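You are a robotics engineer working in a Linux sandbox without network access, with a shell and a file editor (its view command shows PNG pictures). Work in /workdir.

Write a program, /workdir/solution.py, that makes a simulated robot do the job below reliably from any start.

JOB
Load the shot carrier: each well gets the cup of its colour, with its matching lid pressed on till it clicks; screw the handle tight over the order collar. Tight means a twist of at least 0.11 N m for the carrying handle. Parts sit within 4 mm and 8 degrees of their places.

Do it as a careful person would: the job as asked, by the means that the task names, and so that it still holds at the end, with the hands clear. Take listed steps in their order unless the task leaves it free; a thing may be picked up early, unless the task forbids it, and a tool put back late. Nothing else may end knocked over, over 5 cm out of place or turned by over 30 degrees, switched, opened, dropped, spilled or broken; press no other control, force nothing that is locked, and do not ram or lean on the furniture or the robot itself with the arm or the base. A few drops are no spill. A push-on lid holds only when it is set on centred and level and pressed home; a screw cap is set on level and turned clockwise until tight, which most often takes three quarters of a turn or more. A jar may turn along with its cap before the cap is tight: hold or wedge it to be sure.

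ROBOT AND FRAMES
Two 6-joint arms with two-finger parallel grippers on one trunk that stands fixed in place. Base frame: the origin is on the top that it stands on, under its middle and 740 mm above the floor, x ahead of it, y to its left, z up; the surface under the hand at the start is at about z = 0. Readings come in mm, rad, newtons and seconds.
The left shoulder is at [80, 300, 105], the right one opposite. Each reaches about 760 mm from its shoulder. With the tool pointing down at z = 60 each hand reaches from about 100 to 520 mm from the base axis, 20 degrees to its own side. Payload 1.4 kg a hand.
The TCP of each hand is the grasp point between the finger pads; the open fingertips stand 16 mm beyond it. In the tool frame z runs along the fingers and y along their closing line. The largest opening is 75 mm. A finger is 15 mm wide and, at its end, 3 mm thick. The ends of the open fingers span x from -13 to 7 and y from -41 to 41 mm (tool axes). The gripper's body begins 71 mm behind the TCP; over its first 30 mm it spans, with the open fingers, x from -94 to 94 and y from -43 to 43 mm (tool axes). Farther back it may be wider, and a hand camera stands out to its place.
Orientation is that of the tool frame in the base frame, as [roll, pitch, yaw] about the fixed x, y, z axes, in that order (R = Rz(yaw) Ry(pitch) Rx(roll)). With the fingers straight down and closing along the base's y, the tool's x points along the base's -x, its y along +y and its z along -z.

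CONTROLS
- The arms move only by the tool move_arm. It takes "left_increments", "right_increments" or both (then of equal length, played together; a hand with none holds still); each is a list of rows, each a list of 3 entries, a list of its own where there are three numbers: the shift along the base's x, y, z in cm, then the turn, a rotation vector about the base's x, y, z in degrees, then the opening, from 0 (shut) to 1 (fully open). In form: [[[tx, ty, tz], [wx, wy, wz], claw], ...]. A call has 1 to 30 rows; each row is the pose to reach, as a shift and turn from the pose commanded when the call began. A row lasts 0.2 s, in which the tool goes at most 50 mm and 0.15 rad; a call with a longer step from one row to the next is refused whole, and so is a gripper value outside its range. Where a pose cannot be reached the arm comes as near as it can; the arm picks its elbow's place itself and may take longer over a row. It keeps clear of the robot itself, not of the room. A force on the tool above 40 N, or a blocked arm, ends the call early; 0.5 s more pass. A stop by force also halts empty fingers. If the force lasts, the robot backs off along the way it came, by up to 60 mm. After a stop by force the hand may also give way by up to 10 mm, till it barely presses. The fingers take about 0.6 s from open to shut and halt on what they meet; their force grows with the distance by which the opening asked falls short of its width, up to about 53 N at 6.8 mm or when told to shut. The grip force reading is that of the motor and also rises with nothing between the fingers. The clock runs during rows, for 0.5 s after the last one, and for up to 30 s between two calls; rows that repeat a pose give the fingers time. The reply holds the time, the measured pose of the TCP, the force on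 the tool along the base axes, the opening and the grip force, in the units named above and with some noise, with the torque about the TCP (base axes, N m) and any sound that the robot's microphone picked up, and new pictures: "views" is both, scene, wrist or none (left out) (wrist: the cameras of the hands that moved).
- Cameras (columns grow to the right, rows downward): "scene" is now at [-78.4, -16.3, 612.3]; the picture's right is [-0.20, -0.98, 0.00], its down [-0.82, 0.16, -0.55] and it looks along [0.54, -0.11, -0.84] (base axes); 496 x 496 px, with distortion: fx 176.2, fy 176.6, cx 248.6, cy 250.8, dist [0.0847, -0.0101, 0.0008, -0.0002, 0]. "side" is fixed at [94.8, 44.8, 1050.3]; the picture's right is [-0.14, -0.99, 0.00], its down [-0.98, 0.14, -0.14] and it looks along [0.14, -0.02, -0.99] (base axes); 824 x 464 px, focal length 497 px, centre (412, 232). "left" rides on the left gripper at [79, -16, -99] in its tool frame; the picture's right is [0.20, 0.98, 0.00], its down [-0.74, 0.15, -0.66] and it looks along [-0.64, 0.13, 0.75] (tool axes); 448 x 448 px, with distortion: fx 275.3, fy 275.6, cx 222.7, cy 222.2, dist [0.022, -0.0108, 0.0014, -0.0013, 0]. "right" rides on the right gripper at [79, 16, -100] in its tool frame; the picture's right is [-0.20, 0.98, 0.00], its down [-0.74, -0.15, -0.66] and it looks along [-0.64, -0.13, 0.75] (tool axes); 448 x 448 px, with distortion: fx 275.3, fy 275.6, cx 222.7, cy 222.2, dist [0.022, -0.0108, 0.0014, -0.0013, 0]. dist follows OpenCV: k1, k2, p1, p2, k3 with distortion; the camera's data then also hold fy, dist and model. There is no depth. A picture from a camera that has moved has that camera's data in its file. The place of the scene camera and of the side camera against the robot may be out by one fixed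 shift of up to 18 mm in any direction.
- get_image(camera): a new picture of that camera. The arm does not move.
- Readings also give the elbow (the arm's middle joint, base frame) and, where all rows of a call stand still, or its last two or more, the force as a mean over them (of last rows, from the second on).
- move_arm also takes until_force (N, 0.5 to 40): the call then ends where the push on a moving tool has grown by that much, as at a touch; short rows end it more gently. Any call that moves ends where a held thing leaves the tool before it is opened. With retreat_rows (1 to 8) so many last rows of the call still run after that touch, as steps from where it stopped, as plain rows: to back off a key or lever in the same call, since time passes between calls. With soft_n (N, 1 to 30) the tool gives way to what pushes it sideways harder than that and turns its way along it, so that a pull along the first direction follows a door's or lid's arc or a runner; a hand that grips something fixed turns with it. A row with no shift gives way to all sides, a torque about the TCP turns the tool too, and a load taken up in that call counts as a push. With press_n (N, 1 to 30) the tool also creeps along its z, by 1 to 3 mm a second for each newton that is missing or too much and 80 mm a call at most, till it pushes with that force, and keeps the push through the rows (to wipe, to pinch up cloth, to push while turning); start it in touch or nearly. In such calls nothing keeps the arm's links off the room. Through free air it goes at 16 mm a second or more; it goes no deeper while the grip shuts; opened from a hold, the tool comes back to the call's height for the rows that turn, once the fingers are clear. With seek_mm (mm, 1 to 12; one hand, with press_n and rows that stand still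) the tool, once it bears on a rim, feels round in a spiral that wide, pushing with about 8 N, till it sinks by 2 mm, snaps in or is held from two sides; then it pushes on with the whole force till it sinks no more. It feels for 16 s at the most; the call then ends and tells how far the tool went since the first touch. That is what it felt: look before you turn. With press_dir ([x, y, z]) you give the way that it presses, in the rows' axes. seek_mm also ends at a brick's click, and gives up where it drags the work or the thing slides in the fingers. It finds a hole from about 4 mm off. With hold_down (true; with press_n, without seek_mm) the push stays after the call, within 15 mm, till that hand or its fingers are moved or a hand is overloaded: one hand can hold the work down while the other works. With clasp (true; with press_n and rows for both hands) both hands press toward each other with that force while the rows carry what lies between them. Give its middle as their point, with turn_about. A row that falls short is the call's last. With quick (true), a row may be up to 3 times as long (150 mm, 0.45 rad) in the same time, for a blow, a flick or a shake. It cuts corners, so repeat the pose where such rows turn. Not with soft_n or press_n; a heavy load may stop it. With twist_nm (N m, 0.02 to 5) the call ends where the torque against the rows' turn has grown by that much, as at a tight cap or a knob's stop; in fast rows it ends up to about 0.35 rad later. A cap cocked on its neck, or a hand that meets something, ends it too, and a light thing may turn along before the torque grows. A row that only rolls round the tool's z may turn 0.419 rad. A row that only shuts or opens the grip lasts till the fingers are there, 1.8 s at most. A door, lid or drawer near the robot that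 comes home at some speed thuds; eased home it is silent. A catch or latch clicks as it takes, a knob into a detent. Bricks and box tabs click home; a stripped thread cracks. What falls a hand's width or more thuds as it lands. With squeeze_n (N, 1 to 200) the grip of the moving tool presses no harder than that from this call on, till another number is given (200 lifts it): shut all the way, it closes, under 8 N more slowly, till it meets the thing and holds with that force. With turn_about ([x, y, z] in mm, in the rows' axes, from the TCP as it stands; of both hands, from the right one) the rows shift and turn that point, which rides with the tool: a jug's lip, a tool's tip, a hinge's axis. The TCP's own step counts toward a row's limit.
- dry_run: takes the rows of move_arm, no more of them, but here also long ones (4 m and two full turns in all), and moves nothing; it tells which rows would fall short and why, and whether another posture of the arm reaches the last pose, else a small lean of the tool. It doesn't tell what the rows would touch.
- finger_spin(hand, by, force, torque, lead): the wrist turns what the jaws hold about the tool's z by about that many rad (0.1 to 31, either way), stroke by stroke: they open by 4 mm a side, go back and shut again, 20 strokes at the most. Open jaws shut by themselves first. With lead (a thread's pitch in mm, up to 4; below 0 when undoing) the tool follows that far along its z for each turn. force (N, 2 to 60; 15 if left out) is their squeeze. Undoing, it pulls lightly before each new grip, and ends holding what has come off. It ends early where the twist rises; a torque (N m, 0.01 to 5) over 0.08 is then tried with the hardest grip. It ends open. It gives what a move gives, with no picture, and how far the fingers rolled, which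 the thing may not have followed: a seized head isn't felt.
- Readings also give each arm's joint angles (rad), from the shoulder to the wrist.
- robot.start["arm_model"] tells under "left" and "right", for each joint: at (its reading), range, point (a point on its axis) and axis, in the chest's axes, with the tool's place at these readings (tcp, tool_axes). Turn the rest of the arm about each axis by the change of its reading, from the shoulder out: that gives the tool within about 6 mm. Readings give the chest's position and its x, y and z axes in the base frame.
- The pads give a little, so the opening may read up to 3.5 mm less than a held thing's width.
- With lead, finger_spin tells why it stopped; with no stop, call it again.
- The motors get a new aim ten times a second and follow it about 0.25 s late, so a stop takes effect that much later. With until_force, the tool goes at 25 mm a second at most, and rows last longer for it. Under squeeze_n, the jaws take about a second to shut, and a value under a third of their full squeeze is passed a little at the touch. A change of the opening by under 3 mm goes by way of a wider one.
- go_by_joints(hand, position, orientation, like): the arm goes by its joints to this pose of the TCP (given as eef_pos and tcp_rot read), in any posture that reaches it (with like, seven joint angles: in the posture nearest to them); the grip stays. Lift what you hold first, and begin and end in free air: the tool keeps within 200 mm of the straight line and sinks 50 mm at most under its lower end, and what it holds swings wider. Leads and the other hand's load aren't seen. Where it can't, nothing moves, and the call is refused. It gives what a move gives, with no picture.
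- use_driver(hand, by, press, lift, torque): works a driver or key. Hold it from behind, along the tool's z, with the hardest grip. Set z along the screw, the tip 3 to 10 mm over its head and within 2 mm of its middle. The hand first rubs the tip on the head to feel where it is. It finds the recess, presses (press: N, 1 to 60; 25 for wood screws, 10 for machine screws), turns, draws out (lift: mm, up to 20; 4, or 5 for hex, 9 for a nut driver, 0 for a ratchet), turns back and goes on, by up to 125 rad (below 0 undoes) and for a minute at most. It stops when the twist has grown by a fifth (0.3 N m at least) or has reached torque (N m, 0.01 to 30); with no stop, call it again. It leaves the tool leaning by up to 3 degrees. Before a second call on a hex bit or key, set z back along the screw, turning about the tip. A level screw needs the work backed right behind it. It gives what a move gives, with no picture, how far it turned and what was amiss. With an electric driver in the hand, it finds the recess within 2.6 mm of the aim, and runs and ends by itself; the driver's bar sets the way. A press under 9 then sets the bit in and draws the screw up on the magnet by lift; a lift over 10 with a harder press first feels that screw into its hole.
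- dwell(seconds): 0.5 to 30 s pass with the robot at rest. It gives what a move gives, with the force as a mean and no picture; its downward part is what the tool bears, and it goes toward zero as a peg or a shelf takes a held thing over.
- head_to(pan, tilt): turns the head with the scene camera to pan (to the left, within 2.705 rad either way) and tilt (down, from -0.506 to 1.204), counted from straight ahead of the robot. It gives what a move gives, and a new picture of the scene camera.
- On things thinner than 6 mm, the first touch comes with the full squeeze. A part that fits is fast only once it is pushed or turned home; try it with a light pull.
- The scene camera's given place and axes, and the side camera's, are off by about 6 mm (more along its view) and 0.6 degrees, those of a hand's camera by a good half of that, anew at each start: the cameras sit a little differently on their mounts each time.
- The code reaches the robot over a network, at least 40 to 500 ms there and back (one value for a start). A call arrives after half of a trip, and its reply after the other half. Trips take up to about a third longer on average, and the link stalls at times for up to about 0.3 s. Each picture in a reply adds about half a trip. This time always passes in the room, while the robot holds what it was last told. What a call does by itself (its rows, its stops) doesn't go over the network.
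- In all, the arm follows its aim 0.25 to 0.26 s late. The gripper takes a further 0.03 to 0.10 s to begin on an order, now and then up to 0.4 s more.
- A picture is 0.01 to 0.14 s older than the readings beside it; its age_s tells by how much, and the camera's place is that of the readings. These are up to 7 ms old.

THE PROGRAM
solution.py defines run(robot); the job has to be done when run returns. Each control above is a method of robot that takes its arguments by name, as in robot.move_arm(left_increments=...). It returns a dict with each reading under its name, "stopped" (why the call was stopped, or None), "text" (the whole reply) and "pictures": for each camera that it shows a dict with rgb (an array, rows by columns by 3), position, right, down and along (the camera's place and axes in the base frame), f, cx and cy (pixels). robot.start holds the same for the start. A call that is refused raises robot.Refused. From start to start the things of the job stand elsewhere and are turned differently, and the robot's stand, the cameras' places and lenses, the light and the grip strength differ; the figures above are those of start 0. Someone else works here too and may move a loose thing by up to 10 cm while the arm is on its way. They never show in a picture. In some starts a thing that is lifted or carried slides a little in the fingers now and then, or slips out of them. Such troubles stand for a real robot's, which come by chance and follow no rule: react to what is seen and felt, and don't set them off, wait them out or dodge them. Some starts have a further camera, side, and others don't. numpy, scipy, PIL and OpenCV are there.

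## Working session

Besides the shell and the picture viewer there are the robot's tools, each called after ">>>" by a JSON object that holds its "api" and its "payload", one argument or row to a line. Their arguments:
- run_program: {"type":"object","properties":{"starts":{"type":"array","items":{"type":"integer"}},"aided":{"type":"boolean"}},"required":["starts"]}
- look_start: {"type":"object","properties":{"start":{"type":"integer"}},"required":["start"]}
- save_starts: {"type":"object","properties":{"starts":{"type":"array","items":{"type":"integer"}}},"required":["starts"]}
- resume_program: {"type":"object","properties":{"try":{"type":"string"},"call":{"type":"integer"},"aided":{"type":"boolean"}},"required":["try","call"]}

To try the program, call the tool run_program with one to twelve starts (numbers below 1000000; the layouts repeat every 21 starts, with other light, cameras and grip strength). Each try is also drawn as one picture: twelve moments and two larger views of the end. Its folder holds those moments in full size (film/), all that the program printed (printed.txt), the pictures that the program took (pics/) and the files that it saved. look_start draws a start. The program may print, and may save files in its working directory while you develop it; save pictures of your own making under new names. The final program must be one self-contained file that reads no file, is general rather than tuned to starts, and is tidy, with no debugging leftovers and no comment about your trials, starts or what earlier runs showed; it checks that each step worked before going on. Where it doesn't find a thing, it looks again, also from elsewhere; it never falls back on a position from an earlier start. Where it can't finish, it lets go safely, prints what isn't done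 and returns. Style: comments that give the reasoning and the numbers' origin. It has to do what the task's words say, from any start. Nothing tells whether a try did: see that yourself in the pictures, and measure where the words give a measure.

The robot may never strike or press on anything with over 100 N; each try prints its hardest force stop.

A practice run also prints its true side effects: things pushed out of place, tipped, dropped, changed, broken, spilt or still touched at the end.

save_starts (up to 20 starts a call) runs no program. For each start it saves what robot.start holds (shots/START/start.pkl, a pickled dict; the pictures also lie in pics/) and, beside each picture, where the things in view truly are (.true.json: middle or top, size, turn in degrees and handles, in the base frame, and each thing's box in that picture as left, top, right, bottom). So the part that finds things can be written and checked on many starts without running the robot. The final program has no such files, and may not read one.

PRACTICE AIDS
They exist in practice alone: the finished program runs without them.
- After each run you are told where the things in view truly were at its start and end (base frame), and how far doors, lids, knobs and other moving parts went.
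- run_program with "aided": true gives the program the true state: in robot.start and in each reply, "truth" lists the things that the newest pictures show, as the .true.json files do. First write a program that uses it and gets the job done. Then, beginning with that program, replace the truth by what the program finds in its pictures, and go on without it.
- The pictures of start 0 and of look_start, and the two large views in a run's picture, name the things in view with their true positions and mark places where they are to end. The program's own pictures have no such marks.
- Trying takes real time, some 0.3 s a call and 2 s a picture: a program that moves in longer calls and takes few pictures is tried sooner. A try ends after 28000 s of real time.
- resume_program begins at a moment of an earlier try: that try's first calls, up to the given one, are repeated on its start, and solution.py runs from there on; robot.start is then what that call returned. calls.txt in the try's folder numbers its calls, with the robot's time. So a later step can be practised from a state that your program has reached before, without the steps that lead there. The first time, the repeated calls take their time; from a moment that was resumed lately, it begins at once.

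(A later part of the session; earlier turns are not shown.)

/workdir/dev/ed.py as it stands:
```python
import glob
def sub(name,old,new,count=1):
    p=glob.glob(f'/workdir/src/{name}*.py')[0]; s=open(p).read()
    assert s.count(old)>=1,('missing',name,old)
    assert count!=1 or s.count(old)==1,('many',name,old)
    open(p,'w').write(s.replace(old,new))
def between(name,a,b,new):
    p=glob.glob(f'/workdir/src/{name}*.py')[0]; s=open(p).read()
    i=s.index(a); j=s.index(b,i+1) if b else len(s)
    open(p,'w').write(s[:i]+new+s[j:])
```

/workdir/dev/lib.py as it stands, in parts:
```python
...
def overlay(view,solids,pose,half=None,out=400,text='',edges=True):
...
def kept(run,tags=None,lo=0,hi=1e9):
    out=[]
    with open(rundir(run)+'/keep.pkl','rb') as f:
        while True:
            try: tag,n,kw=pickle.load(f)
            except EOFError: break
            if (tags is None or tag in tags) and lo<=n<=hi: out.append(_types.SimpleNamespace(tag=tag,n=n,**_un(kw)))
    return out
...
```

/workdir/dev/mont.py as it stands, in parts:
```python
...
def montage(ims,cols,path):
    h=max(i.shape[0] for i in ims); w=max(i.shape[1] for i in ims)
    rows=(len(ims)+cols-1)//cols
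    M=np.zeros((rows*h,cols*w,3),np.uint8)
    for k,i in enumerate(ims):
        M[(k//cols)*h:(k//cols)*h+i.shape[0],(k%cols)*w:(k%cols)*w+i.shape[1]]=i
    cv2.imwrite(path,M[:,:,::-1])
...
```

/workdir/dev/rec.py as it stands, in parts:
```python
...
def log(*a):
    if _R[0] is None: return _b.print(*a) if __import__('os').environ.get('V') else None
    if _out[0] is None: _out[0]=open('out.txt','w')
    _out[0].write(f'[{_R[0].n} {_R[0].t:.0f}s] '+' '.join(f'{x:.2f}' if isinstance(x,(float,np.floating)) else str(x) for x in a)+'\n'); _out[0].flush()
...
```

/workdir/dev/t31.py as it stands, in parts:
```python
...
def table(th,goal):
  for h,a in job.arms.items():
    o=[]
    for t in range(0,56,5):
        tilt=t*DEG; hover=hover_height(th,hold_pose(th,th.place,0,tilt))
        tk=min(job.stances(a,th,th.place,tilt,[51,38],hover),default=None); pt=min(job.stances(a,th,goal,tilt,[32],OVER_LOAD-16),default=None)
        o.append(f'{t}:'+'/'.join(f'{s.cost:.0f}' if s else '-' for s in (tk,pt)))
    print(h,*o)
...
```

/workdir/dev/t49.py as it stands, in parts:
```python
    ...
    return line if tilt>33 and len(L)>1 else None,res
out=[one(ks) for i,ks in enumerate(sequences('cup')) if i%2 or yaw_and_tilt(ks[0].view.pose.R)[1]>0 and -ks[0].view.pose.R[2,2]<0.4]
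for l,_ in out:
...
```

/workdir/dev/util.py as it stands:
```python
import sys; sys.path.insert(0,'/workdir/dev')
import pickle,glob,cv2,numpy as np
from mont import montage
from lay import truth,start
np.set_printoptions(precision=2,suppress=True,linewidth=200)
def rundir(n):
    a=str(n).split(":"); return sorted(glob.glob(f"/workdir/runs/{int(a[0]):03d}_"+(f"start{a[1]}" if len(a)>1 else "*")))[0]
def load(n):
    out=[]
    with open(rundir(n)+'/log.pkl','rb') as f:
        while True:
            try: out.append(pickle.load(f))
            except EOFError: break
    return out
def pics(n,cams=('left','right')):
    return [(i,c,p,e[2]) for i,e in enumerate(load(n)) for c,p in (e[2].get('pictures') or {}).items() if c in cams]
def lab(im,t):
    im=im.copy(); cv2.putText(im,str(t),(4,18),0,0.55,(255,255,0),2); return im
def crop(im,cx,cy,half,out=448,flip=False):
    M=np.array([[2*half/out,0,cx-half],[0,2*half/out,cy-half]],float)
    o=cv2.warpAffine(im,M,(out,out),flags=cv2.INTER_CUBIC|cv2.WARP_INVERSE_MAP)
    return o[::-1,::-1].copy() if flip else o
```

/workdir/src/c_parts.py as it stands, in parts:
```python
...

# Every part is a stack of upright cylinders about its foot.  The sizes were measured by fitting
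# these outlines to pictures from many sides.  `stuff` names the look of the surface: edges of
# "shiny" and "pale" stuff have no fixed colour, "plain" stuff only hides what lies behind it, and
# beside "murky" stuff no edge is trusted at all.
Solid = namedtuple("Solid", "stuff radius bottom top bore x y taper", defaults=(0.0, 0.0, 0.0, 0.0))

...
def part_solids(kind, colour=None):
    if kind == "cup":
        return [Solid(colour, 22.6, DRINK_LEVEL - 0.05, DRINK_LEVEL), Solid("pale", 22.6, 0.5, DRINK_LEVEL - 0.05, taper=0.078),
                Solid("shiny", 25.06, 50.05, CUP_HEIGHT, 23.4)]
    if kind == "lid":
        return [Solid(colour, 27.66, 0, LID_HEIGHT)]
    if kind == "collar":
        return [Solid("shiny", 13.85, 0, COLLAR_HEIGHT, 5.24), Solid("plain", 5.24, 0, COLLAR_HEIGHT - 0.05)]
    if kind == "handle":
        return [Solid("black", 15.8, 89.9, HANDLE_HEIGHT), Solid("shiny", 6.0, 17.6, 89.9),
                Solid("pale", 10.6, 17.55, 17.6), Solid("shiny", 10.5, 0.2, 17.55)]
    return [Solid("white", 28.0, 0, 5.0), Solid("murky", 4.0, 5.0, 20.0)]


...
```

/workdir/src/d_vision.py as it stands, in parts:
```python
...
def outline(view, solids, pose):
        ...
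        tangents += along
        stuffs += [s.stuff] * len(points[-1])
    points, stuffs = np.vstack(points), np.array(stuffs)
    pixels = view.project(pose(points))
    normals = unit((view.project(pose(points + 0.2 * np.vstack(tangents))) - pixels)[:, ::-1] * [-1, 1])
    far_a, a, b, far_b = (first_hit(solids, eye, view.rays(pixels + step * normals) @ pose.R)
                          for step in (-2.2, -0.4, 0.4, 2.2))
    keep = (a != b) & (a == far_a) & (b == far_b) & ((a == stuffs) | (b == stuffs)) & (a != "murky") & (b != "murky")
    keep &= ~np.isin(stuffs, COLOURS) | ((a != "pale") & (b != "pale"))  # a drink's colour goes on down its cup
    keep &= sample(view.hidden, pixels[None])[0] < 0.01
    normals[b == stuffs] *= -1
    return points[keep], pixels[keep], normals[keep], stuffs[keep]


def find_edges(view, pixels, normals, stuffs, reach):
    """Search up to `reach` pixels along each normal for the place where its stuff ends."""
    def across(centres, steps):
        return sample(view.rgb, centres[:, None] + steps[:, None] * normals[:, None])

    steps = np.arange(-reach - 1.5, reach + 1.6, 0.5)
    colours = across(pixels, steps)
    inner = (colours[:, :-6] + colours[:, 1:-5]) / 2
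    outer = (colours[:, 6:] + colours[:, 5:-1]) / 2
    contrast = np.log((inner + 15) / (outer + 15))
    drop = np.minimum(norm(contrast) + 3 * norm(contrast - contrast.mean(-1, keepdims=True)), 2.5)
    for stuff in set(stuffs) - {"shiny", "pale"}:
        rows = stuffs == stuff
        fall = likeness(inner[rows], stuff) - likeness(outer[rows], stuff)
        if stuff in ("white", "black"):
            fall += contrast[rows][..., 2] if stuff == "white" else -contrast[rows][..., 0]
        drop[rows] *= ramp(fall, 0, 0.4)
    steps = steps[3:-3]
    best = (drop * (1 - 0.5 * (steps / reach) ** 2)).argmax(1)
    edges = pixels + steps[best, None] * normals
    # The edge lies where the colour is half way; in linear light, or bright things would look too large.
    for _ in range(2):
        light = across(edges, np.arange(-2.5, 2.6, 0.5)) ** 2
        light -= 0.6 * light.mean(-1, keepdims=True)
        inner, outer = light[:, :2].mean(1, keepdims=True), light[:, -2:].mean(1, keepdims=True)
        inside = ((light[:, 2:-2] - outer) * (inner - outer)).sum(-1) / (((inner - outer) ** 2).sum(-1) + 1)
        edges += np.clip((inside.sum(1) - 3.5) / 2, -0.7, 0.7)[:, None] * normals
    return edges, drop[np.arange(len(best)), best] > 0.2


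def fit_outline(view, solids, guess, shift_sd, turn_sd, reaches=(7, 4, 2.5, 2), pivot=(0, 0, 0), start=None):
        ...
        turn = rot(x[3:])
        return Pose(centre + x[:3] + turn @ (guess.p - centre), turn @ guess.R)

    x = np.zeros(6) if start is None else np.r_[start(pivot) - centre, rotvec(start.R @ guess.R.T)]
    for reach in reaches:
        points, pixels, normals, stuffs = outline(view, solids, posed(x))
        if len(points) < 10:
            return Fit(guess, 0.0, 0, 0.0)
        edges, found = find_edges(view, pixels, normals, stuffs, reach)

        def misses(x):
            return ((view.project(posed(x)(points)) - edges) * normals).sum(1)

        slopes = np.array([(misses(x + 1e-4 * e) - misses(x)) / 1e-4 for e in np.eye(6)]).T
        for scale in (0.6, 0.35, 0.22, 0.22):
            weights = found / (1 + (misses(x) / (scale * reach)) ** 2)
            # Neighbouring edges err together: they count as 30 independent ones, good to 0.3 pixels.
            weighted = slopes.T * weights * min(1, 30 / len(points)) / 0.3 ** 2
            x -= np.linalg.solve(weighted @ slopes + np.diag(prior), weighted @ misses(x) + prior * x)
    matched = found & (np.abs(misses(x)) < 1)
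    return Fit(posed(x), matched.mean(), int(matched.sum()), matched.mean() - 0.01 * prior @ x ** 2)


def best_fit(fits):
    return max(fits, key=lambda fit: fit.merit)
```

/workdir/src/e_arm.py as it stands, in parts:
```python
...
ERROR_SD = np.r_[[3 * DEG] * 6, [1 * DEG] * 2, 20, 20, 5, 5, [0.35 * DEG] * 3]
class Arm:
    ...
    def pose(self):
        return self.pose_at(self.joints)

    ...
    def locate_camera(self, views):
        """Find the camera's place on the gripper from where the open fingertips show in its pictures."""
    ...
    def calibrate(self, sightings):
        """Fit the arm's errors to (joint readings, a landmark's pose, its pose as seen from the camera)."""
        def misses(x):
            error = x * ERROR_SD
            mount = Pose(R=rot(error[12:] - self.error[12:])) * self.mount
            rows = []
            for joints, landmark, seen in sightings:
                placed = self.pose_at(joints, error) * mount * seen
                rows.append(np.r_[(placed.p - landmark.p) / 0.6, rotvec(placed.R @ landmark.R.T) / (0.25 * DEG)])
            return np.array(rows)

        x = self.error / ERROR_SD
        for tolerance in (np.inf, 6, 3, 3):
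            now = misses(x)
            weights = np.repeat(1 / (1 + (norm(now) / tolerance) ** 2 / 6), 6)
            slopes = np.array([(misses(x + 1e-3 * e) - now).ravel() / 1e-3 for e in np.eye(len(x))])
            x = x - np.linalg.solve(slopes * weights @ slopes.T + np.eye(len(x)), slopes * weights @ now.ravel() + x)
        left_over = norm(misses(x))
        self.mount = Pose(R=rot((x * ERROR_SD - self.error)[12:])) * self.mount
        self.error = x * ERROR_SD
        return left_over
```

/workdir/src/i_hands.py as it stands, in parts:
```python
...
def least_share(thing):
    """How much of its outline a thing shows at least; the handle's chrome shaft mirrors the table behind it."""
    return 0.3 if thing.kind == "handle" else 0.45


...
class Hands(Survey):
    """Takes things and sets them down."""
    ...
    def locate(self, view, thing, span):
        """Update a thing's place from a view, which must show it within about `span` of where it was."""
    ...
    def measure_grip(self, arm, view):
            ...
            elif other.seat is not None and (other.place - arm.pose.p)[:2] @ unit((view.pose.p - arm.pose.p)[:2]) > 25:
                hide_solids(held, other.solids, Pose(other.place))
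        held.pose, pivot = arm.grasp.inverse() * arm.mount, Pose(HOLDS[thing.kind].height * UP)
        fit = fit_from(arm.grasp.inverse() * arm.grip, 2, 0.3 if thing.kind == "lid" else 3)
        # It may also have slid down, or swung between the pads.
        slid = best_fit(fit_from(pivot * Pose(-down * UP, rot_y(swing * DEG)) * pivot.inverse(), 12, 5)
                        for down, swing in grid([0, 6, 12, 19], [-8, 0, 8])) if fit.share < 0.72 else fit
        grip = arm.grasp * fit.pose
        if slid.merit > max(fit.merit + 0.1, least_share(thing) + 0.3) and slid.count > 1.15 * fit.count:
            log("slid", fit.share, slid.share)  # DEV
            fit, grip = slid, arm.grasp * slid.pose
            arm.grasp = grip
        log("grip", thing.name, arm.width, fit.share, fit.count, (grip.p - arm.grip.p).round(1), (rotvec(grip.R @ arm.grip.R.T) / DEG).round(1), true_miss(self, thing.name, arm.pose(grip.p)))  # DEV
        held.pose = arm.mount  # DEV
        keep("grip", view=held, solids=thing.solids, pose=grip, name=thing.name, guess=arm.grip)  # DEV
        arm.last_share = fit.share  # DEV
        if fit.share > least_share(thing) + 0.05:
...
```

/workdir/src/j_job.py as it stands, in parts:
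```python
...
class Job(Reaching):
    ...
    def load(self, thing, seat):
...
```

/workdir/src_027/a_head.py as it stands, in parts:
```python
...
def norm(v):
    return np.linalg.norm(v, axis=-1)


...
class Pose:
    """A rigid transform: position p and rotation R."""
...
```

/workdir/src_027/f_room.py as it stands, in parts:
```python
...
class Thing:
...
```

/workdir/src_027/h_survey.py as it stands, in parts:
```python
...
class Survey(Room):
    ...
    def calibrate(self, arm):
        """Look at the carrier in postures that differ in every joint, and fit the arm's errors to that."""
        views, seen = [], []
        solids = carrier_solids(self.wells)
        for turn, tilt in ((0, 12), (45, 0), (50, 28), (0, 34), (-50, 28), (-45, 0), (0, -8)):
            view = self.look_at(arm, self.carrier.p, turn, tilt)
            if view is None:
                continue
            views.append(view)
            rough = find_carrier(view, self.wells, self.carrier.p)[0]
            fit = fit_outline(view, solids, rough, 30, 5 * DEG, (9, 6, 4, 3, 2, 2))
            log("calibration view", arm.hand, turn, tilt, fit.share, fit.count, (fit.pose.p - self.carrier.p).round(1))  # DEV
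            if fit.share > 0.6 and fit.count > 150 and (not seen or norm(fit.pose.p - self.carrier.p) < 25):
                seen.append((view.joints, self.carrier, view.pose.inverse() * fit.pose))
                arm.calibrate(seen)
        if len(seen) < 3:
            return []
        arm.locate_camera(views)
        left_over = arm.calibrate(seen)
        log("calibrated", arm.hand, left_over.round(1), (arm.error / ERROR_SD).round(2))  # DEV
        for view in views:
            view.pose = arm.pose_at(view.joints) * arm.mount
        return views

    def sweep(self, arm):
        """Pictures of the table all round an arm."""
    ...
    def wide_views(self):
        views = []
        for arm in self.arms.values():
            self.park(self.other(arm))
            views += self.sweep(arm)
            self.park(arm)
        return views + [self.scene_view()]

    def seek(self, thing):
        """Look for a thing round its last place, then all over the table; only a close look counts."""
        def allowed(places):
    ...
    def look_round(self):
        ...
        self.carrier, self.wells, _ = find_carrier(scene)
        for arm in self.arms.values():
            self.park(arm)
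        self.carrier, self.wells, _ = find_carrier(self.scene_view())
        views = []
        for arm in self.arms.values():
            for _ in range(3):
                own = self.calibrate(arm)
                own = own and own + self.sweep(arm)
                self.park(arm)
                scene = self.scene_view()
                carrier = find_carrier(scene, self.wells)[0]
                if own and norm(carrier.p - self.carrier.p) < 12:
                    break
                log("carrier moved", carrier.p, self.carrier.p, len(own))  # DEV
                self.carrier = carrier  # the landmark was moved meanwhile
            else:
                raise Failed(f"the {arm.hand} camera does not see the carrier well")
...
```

View /workdir/out/m0.png

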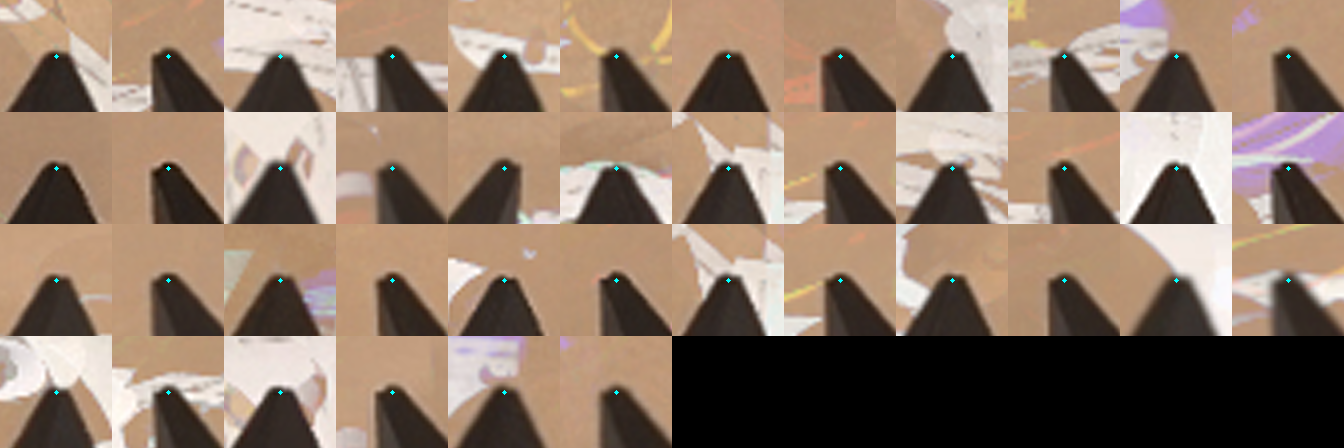

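```bash
cd /workdir/dev; cat > /tmp/e.py <<'E'
from ed import *
sub('h_','''        """Look at the carrier in postures that differ in every joint, and fit the arm's errors to that."""''',
'''        """Fit the arm's errors to the carrier, seen in postures that differ in every joint; returns views of all the table."""''')
sub('h_','''        arm.locate_camera(views)
        left_over = arm.calibrate(seen)
        log("calibrated", arm.hand, left_over.round(1), (arm.error / ERROR_SD).round(2))  # DEV
''','''        views += self.sweep(arm)
        for _ in range(2):  # the camera's place and its turn depend on each other
            arm.locate_camera(views)
            arm.calibrate(seen)
        log("calibrated", arm.hand, arm.left_over.round(1), (arm.error / ERROR_SD).round(2))  # DEV
''')
sub('h_','''                own = own and own + self.sweep(arm)
''','')
sub('e_','''        left_over = norm(misses(x))
''','''        self.left_over = norm(misses(x))  # DEV
''')
sub('e_','''        return left_over
''','')
sub('i_h','least_share(thing) + 0.3)','least_share(thing) + 0.25)')
E
PYTHONPATH=. python3 /tmp/e.py
cat > t58.py <<'E'
from lib import *
ims=[]
for run in ('28:127','27:106','26:22','25:22'):
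    L=load(run)
    for k in kept(run,['pinch'])[:3]:
        t=Thing('cup','yellow',k.pose.p)
        try: s=Hands.locate(None,k.view,t,8)
        except Failed: s=0
        r=L[k.n][2]; h='left' if 'left' in r['pictures'] else 'right'; T=[x['centre'][:2] for x in r.get('truth') or [] if x['name']=='yellow shot cup']
        print(run,k.n,round(s,2),k.pose.p.round(),(t.place-k.pose.p).round(1),'true',T,'hand',r[h+'_eef_pos'])
        ims.append(overlay(k.view,t.solids,Pose(t.place),half=120,out=300,text=f'{run} {k.n}',edges=False))
montage(ims,6,'../out/m.png')
E
python3 t58.py
```

```text
28:127 190 0.68 [800.  32.  -3.] [-7.4  2.8  3.9] true [[767.0, 37.0]] hand [793.5, 81.4, 19.0]
28:127 192 0.62 [786. -30.  -3.] [-1.6 12.   3.4] true [[755.0, -13.0]] hand [775.0, 10.5, 19.0]
27:106 164 0.58 [775.  42.   4.] [ 1.2 -0.1 -0.7] true [[767.0, 37.0]] hand [786.4, 83.7, 19.5]
27:106 166 0.62 [742. -35.   4.] [ 9.2  5.3 -1.1] true [[741.0, -31.0]] hand [754.7, -4.0, 18.7]
27:106 179 0.85 [756. -26.   1.] [4.4 3.1 3. ] true [[741.0, -31.0]] hand [736.3, -24.8, 75.4]
26:22 164 0.64 [764.  32.   3.] [ 0.1 -0.8 -0.9] true [[767.0, 37.0]] hand [786.6, 84.1, 20.3]
26:22 166 0.66 [729. -44.   3.] [ 7.3  4.7 -1. ] true [[740.0, -31.0]] hand [754.1, -4.9, 19.4]
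26:22 179 0.86 [743. -36.   1.] [2.3 1.2 3.2] true [[740.0, -31.0]] hand [736.1, -25.0, 72.1]
25:22 158 0.75 [764.  31.   3.] [ 1.2  0.2 -0.1] true [[767.0, 37.0]] hand [786.4, 84.2, 18.8]
25:22 160 0.63 [729. -45.   3.] [8.8 5.  0.3] true [[742.0, -30.0]] hand [755.0, -3.5, 19.2]
25:22 173 0.84 [739. -35.   2.] [5.2 2.8 1. ] true [[742.0, -30.0]] hand [734.4, -26.8, 78.8]
```

View /workdir/out/m.png

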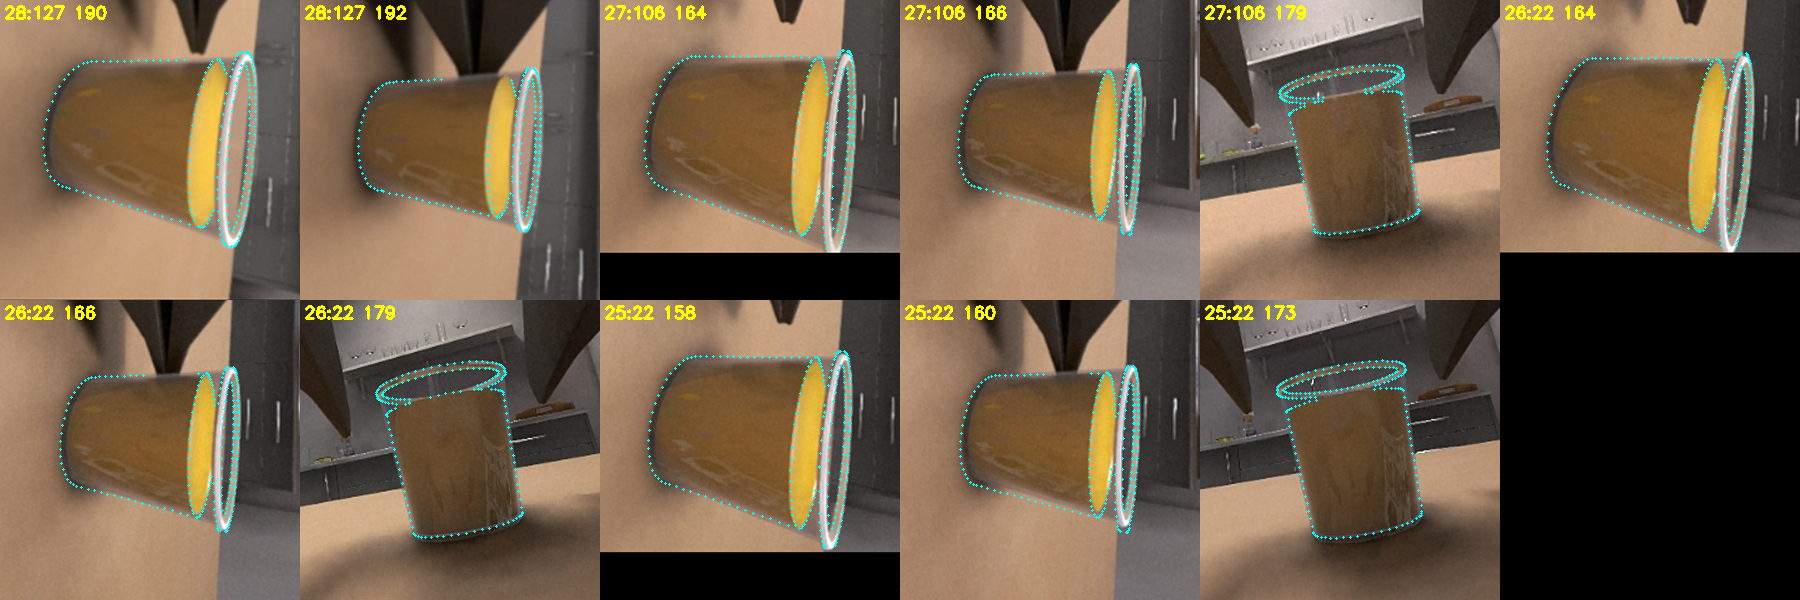

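```bash
cd /workdir/dev; cat > /tmp/e.py <<'E'
from ed import *
sub('c_','Solid("pale", 22.6,','Solid("clear", 22.6,')
between('c_','# Every part is a stack','Solid = namedtuple','''# Every part is a stack of upright cylinders about its foot.  The sizes were measured by fitting
# these outlines to pictures from many sides.  `stuff` names the look of the surface: edges of
# "shiny", "pale" and "clear" stuff have no fixed colour, "plain" stuff only hides what lies
# behind it, and beside "murky" stuff no edge is trusted at all.
''')
sub('d_','((a != "pale") & (b != "pale"))','((a != "clear") & (b != "clear"))')
sub('d_','{"shiny", "pale"}','{"shiny", "pale", "clear"}')
sub('d_','''        edges, found = find_edges(view, pixels, normals, stuffs, reach)

''','''        edges, found = find_edges(view, pixels, normals, stuffs, reach)
        trust = found * np.where(stuffs == "clear", W[0], 1)  # a cup's wall and its drink give two edges, 1 mm apart

''')
sub('d_','weights = found / (1','weights = trust / (1')
sub('d_','def best_fit(','W=[0.2]\ndef best_fit(')
E
PYTHONPATH=. python3 /tmp/e.py
python3 - <<'E'
s=open('t49.py').read()
a=s.index("     'C':"); b=s.index('def one')
s=s[:a]+"     .3:o,.12:o,.04:o}\n"+s[b:]
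s=s.replace("        t=Thing('cup'","        W[0]=1 if name=='old' else name\n        t=Thing('cup'").replace("if i%2 or","if i%2==int(sys.argv[1]) or False and")
open('t49.py','w').write(s)
E
export OMP_NUM_THREADS=1; timeout 550 python3 t49.py 0 > /tmp/a.txt 2>&1 & timeout 550 python3 t49.py 1; wait; cat /tmp/a.txt
```

```text
24:1     21 y 99 | 0.52 -7.9 0.63  0.0 | 0.78  2.6 0.75  6.8 | 0.78  2.2 0.74  6.6 | 0.77  2.0 0.74  6.1
24:1     51 y 40 | 0.84  0.7 0.84  0.9 0.80  0.0 | 0.76  1.0 0.75  1.4 0.76  1.0 | 0.77  0.8 0.76  1.0 0.78  0.9 | 0.77  0.6 0.75  0.9 0.76  0.6
25:22   127 g 40 | 0.91  0.4 0.91  0.3 0.77  0.0 | 0.89  0.4 0.89  0.4 0.81 -0.1 | 0.89  0.3 0.89  0.3 0.82  0.0 | 0.88  0.3 0.90  0.2 0.81 -0.0
25:22   167 y 99 | 0.89  2.8 0.80  0.0 | 0.81 -0.1 0.78  1.4 | 0.81  0.6 0.76  1.4 | 0.81  0.5 0.79  0.7
25:40   132 y 35 | 0.91 -4.0 0.96 -3.7 0.88  0.0 | 0.86 -3.7 0.86 -3.6 0.78 -1.9 | 0.83 -4.0 0.86 -3.7 0.77 -2.3 | 0.82 -4.0 0.86 -3.7 0.76 -2.7
26:22   154 y 99 | 1.00  0.5 0.88  0.0 | 0.86  2.1 0.76  0.8 | 0.85  2.5 0.76  1.3 | 0.84  3.2 0.77  2.0
26:22   189 y 99 | 0.88  1.9 0.84  2.7 0.80  0.0 | 0.78  1.9 0.78  3.0 0.69  0.9 | 0.78  1.7 0.77  3.1 0.67  1.2 | 0.79  1.7 0.75  3.0 0.67  1.3
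27:106  131 g 40 | 0.88  1.2 0.93  1.1 0.82  0.0 | 0.84  1.5 0.90  1.2 0.85  0.9 | 0.83  1.3 0.90  1.2 0.84  0.4 | 0.83  1.3 0.90  1.0 0.83  0.3
27:106  173 y 99 | 0.53 -6.1 0.61  0.0 | 0.78  3.2 0.70  7.0 | 0.77  2.5 0.72  6.6 | 0.77  2.0 0.71  5.9
28:127  199 y 99 | 0.95  0.0 0.00  0.0 | 0.87  4.0 0.49 12.6 | 0.86  4.7 0.45 10.2 | 0.87  5.4 0.00  5.4
28:127  223 y 99 | 1.00-13.3 0.60  0.0 | 0.86-11.5 0.49 -2.0 | 0.87-11.0 0.49 -1.4 | 0.87-10.5 0.00-10.5
28:127  247 y 99 | 1.00-13.7 0.57  0.0 | 0.86-12.9 0.47 -3.4 | 0.85-12.2 0.49 -4.6 | 0.85-11.5 0.49 -4.6
28:127  271 y 99 | 1.00-12.6 0.56  0.0 | 0.85-11.1 0.46 -2.4 | 0.85-10.8 0.49 -3.1 | 0.85-10.4 0.49 -2.6
old 59
[[ 0.47  0.67  0.68 -0.85 -1.08  0.63 -2.41 -2.54 -2.61]
 [ 0.8   0.82  0.81 -0.43 -0.57  0.75 -1.17 -0.89 -0.85]
 [ 0.89  0.9   0.92 -0.03  0.31  0.83  0.23  0.35  0.52]
 [ 0.94  0.94  0.96  0.66  1.15  0.9   1.2   1.34  1.21]
 [ 0.99  0.97  0.99  2.84  3.71  0.92  2.94  3.46  3.67]]
0.3 59
[[ 0.64  0.59  0.63 -0.79 -0.91  0.6  -1.86 -3.28 -3.71]
 [ 0.76  0.76  0.75 -0.42 -0.43  0.68 -0.78 -1.09 -1.51]
 [ 0.84  0.86  0.85 -0.02  0.22  0.78  0.23  0.18  0.11]
 [ 0.9   0.9   0.91  0.4   0.7   0.84  2.05  1.44  0.86]
 [ 0.91  0.96  0.95  1.52  1.68  0.88  3.58  3.32  2.9 ]]
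0.12 59
[[ 0.62  0.59  0.63 -0.84 -0.92  0.59 -2.31 -2.86 -3.42]
 [ 0.74  0.76  0.75 -0.39 -0.47  0.69 -1.07 -1.03 -1.36]
 [ 0.84  0.86  0.84 -0.04  0.31  0.77  0.11  0.14  0.14]
 [ 0.9   0.9   0.91  0.38  0.95  0.84  1.32  1.25  0.93]
 [ 0.91  0.96  0.95  1.79  1.42  0.88  2.19  3.62  3.46]]
0.04 59
[[  0.     0.59   0.61 -11.83  -0.92   0.42  -2.93  -3.14  -4.86]
 [  0.72   0.75   0.75  -0.43  -0.5    0.67  -1.27  -1.3   -1.49]
 [  0.84   0.86   0.84  -0.06   0.3    0.76  -0.07  -0.04   0.11]
 [  0.9    0.9    0.91   0.44   1.01   0.84   1.02   1.3    0.95]
 [  0.91   0.96   0.95   1.41   1.67   0.88   1.6    3.72   3.88]]
24:1      2 y 99 | 0.95  3.2 0.74  0.0 | 0.91  5.1 0.71  6.9 | 0.91  5.5 0.70  6.5 | 0.91  5.9 0.70  6.9
24:1     35 y 99 | 0.57 -4.3 0.65  0.0 | 0.82  0.8 0.77  3.4 | 0.82  1.0 0.76  3.2 | 0.82  1.4 0.76  2.9
25:22   148 y 99 | 0.95  1.9 0.89  0.0 | 0.80  4.0 0.79  1.2 | 0.80  3.8 0.78  1.7 | 0.80  3.8 0.78  1.9
25:22   183 y 40 | 0.89  1.6 0.72  1.4 0.84  0.0 | 0.79  1.4 0.74  2.0 0.78  1.5 | 0.80  1.4 0.74  2.2 0.75  3.8 | 0.80  1.3 0.74  2.7 0.73  0.4
26:22   132 g 40 | 0.91  0.5 0.91  0.3 0.82  0.0 | 0.90  0.7 0.90  0.5 0.87 -0.0 | 0.90  0.6 0.90  0.3 0.86  0.1 | 0.89  0.5 0.90  0.3 0.84 -0.0
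26:22   173 y 99 | 0.93  1.2 0.74  0.0 | 0.81 -2.6 0.75 -2.1 | 0.78 -3.5 0.76 -2.5 | 0.80 -3.3 0.75 -2.8
26:22   206 y 39 | 0.84  2.3 0.90  1.7 0.77  0.0 | 0.81  2.3 0.81  1.7 0.73  0.6 | 0.80  2.1 0.80  1.5 0.70  0.7 | 0.80  2.0 0.80  1.5 0.71  1.1
27:105   88 y 40 | 0.89 -0.6 0.87 -1.0 0.63  0.0 | 0.75  2.2 0.74 -0.6 0.72  0.6 | 0.69  1.2 0.74 -0.8 0.73  0.0 | 0.63 -0.2 0.74 -1.0 0.73  0.2
27:106  154 y 99 | 1.00  1.5 0.78  0.0 | 0.87  5.5 0.73  6.7 | 0.88  4.9 0.70  5.7 | 0.82  3.7 0.69  3.6
27:106  189 y 40 | 0.82 -3.4 0.78 -2.6 0.57  0.0 | 0.74 -3.0 0.71 -2.4 0.62 -3.2 | 0.73 -3.2 0.72 -2.6 0.61 -3.9 | 0.72 -3.3 0.71 -2.7 0.61 -4.6
28:127  143 g 40 | 0.79  0.4 0.71  0.2 0.79  0.0 | 0.85  0.4 0.80  0.6 0.83 -0.2 | 0.85  0.4 0.79  0.6 0.83 -0.2 | 0.85  0.4 0.78  0.7 0.83 -0.2
28:127  180 y 99 | 0.86 -0.8 0.59  0.0 | 0.79  5.9 0.66  4.5 | 0.85  3.3 0.67  3.1 | 0.86  2.1 0.65  2.6
28:127  211 y 99 | 1.00-12.7 0.60  0.0 | 0.86-14.1 0.54 -5.2 | 0.87-14.0 0.54 -6.5 | 0.87-13.5 0.52 -6.9
28:127  235 y 99 | 1.00-14.1 0.51  0.0 | 0.86-12.2 0.50 -3.2 | 0.87-12.8 0.49 -5.8 | 0.87-13.2 0.47 -7.4
28:127  259 y 99 | 1.00  0.0 0.00  0.0 | 0.83  1.2 0.47  9.7 | 0.83  0.4 0.49  7.4 | 0.85 -0.3 0.48  6.1
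old 61
[[ 0.61  0.72  0.57 -0.79 -1.66  0.25 -6.12 -7.71 -7.54]
 [ 0.81  0.81  0.84 -0.46 -0.6   0.72 -0.52 -0.97 -0.75]
 [ 0.89  0.9   0.91 -0.09  0.1   0.83  0.32  0.14  0.19]
 [ 0.96  0.97  0.96  0.35  0.97  0.87  2.59  1.64  1.73]
 [ 0.99  0.99  0.99  1.8   2.62  0.92  9.09 13.91 10.15]]
0.3 61
[[ 0.6   0.66  0.62 -1.35 -2.65  0.31 -4.93 -5.19 -7.23]
 [ 0.76  0.77  0.77 -0.5  -0.58  0.66 -0.53 -1.01 -1.01]
 [ 0.84  0.86  0.85 -0.09  0.05  0.76  0.81 -0.1  -0.09]
 [ 0.89  0.91  0.91  0.36  0.7   0.81  2.49  0.97  0.88]
 [ 0.92  0.94  0.95  1.19  1.18  0.86  4.95  6.68  6.81]]
0.12 61
[[ 0.66  0.7   0.61 -0.82 -1.27  0.29 -5.22 -6.11 -7.44]
 [ 0.76  0.77  0.76 -0.46 -0.72  0.66 -0.67 -1.22 -1.02]
 [ 0.83  0.85  0.85 -0.1   0.09  0.76  0.24 -0.13 -0.01]
 [ 0.9   0.91  0.9   0.36  0.83  0.81  1.99  1.15  1.12]
 [ 0.92  0.94  0.95  1.29  1.59  0.87  7.04 10.   10.39]]
0.04 61
[[ 0.66  0.7   0.61 -1.34 -2.22  0.29 -5.81 -6.56 -7.39]
 [ 0.76  0.76  0.74 -0.47 -0.74  0.65 -0.85 -1.34 -1.17]
 [ 0.83  0.85  0.85 -0.1   0.05  0.76  0.1  -0.1  -0.05]
 [ 0.89  0.91  0.9   0.4   0.9   0.81  1.37  1.28  1.22]
 [ 0.93  0.94  0.95  1.42  1.27  0.86  8.63 10.17  7.15]]
```

```bash
cd /workdir; wc -l src/*.py; grep -n "W\[0\]\|^W *=" src/*.py; cat src/i_reach.py
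```

```text
  118 src/a_head.py
   57 src/b_kin.py
   42 src/c_parts.py
  229 src/d_vision.py
  198 src/e_arm.py
  178 src/f_room.py
  117 src/g_find.py
  239 src/h_survey.py
  263 src/i_hands.py
  113 src/i_reach.py
  216 src/j_job.py
   17 src/z_run.py
 1787 total
src/d_vision.py:210:        trust = found * np.where(stuffs == "clear", W[0], 1)  # a cup's wall and its drink give two edges, 1 mm apart
src/d_vision.py:225:W=[0.2]
# ---------------------------------------------------------------------------- things at the edge of reach

# The joint margin with the elbow 10 degrees from straight.  Nearer to it, friction reads as a large force.
STRETCHED = 0.01


class Reaching(Hands):
    """Brings nearer what is too far away to be taken from above."""

    def nearest_arm(self, thing):
        return min(self.arms.values(), key=lambda arm: norm(thing.place - arm.base))

    def distance(self, thing):
        return norm((thing.place - self.nearest_arm(thing).base)[:2])

    def pinch_pose(self, arm, thing):
        """The pose that gets the fingertips farthest round the top of a thing, and how far short of its middle they end."""
        gap, yaw = self.obstacles(arm, [thing], later=True), self.bearing(arm, thing.place)
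        spare = [0, 0, 3 - thing.place[2], 0]  # the camera's ball is a little larger than the camera
        for short, tilt in grid(np.arange(-5, 45, 2), np.arange(35, 75) * DEG):  # leaning till the camera nears the table
            axes = tool_axes(yaw, tilt)
            pose = Pose(thing.place + 0.85 * (thing.height - 3) * UP - short * heading(yaw) - axes @ FINGER[0], axes)
            joints = arm.joints_for(pose)
            if joint_margin(joints) > 2 * STRETCHED and gap(arm_balls(arm, joints, WIDE) + spare) > 0:
                log("pinch", short, tilt / DEG, joints)  # DEV
                return pose, short
        raise Failed(f"no arm reaches the {thing.name}")

    def pinch_and_draw(self, arm, thing, pose):
        """Pinch a thing with the arm stretched out, and carry it up to 13 cm back, just off the table."""
        yaw = yaw_and_tilt(pose.R)[0]
        arm.settle(pose.shifted(8 * UP - 35 * heading(yaw)))
        arm.settle(pose)
        keep("pinch", view=arm.look(), solids=thing.solids, pose=Pose(thing.place), name=thing.name)  # DEV
        log("pinch miss", (pose.p - arm.pose.p).round(1), arm.reply[arm.hand + "_force"])  # DEV
        self.shut(arm, thing, yaw)
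        gap = self.obstacles(arm)
        way = list(itertools.takewhile(lambda p: gap(arm_balls(arm, arm.reach(p), WIDE, (thing, arm.grip))) > 0,
                                       [pose.shifted(7 * UP - back * heading(yaw)) for back in range(2, 133, 10)]))
        if not way:
            raise Failed(f"there is no room to draw the {thing.name} nearer")
        arm.glide(way[0], step=2, shake=0.5)
        arm.glide(way[-1], step=6, shake=0.4)
        self.lower(arm, way[-1], -11)
        self.let_go(arm)

    def slide_aside(self, arm, thing):
        """Slide a thing 8 cm toward the other arm and a little inward, with the edge of the shut fingers.

        Rolled onto its side, the hand has its camera out of the table's way and reaches 3 cm farther.
        """
        def behind(place):
            for hook in np.arange(20, -13, -1) * DEG:
                axes = tool_axes(self.bearing(arm, place) + side * hook, 78 * DEG) @ rot_z(side * 90 * DEG)
                pose = Pose(place + 26 * UP - axes @ [5 + thing.radius, 0, 6], axes)  # so low that a cup cannot tip
                if joint_margin(arm.joints_for(pose)) > STRETCHED:
                    return pose
            return None

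        def way_down(pose):
            """From a level hand in free air to just beside the thing."""
            yaw = self.bearing(arm, pose.p)
            beside = pose.shifted(rot_z(yaw) @ [-3, -18 * side, 0])
            above = beside.shifted(140 * UP - 90 * heading(yaw))
            level = Pose(above.p, tool_axes(yaw, 62 * DEG))
            return [a.toward(b, share) for a, b in ((level, above), (above, beside)) for share in np.linspace(0, 1, 14)]

        side, place, pushes = -SIDE[arm.hand], thing.place, []
        while len(pushes) <= 20 and behind(place):
            pushes.append(behind(place))
            place = place + 4 * pushes[-1].R[:, 0]
        if len(pushes) < 4:
            raise Failed(f"no arm reaches the {thing.name}")
        down, up = way_down(pushes[0]), way_down(pushes[-1])[::-1]
        pushes = [down[-1].toward(pushes[0], share) for share in (0.25, 0.5, 0.75)] + pushes
        gap = self.obstacles(arm, [thing])
        if min(gap(arm_balls(arm, arm.reach(pose), 0)) for pose in down + pushes + up) < 0 or any(
                norm(t.place - place) < t.radius + thing.radius for t in self.things.values() if t is not thing):
            raise Failed(f"there is no room to slide the {thing.name} nearer")
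        self.travel(arm, down[0])
        arm.set_opening(0)
        arm.follow(map(arm.reach, down[:-1]))
        arm.settle(down[-2])
        arm.settle(down[-1])
        keep("pinch", view=arm.look(), solids=thing.solids, pose=Pose(thing.place), name=thing.name)  # DEV
        log("beside", (down[-1].p - arm.pose.p).round(1), arm.reply[arm.hand + "_force"], place)  # DEV
        arm.follow(map(arm.reach, pushes))
        thing.place = place
        keep("pinch", view=arm.look(), solids=thing.solids, pose=Pose(thing.place), name=thing.name)  # DEV
        log("slid aside", (pushes[-1].p - arm.pose.p).round(1), true_miss(self, thing.name, place))  # DEV
        arm.follow(map(arm.reach, up))

    def bring_nearer(self, thing):
        arm, self.target = self.nearest_arm(thing), thing
        self.park(self.other(arm))
        view = self.look_at(arm, thing.place)
        if view is None:
            raise Failed(f"no arm gets near the {thing.name}")
        self.locate(view, thing, 15)
        pose, _ = self.pinch_pose(arm, thing)
        closer = Pose(pose.p + 55 * UP - 70 * heading(self.bearing(arm, pose.p)), pose.R @ rot_y(10 * DEG))
        self.travel(arm, closer)
        arm.settle(closer)
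        self.locate(arm.look(), thing, 3)
        pose, short = self.pinch_pose(arm, thing)
        if short < thing.radius / 3:  # farther off, a round thing would be squeezed out forward
            self.pinch_and_draw(arm, thing, pose)
        else:
            self.slide_aside(arm, thing)
        thing.place[2] = 0
        self.rise(arm)
```

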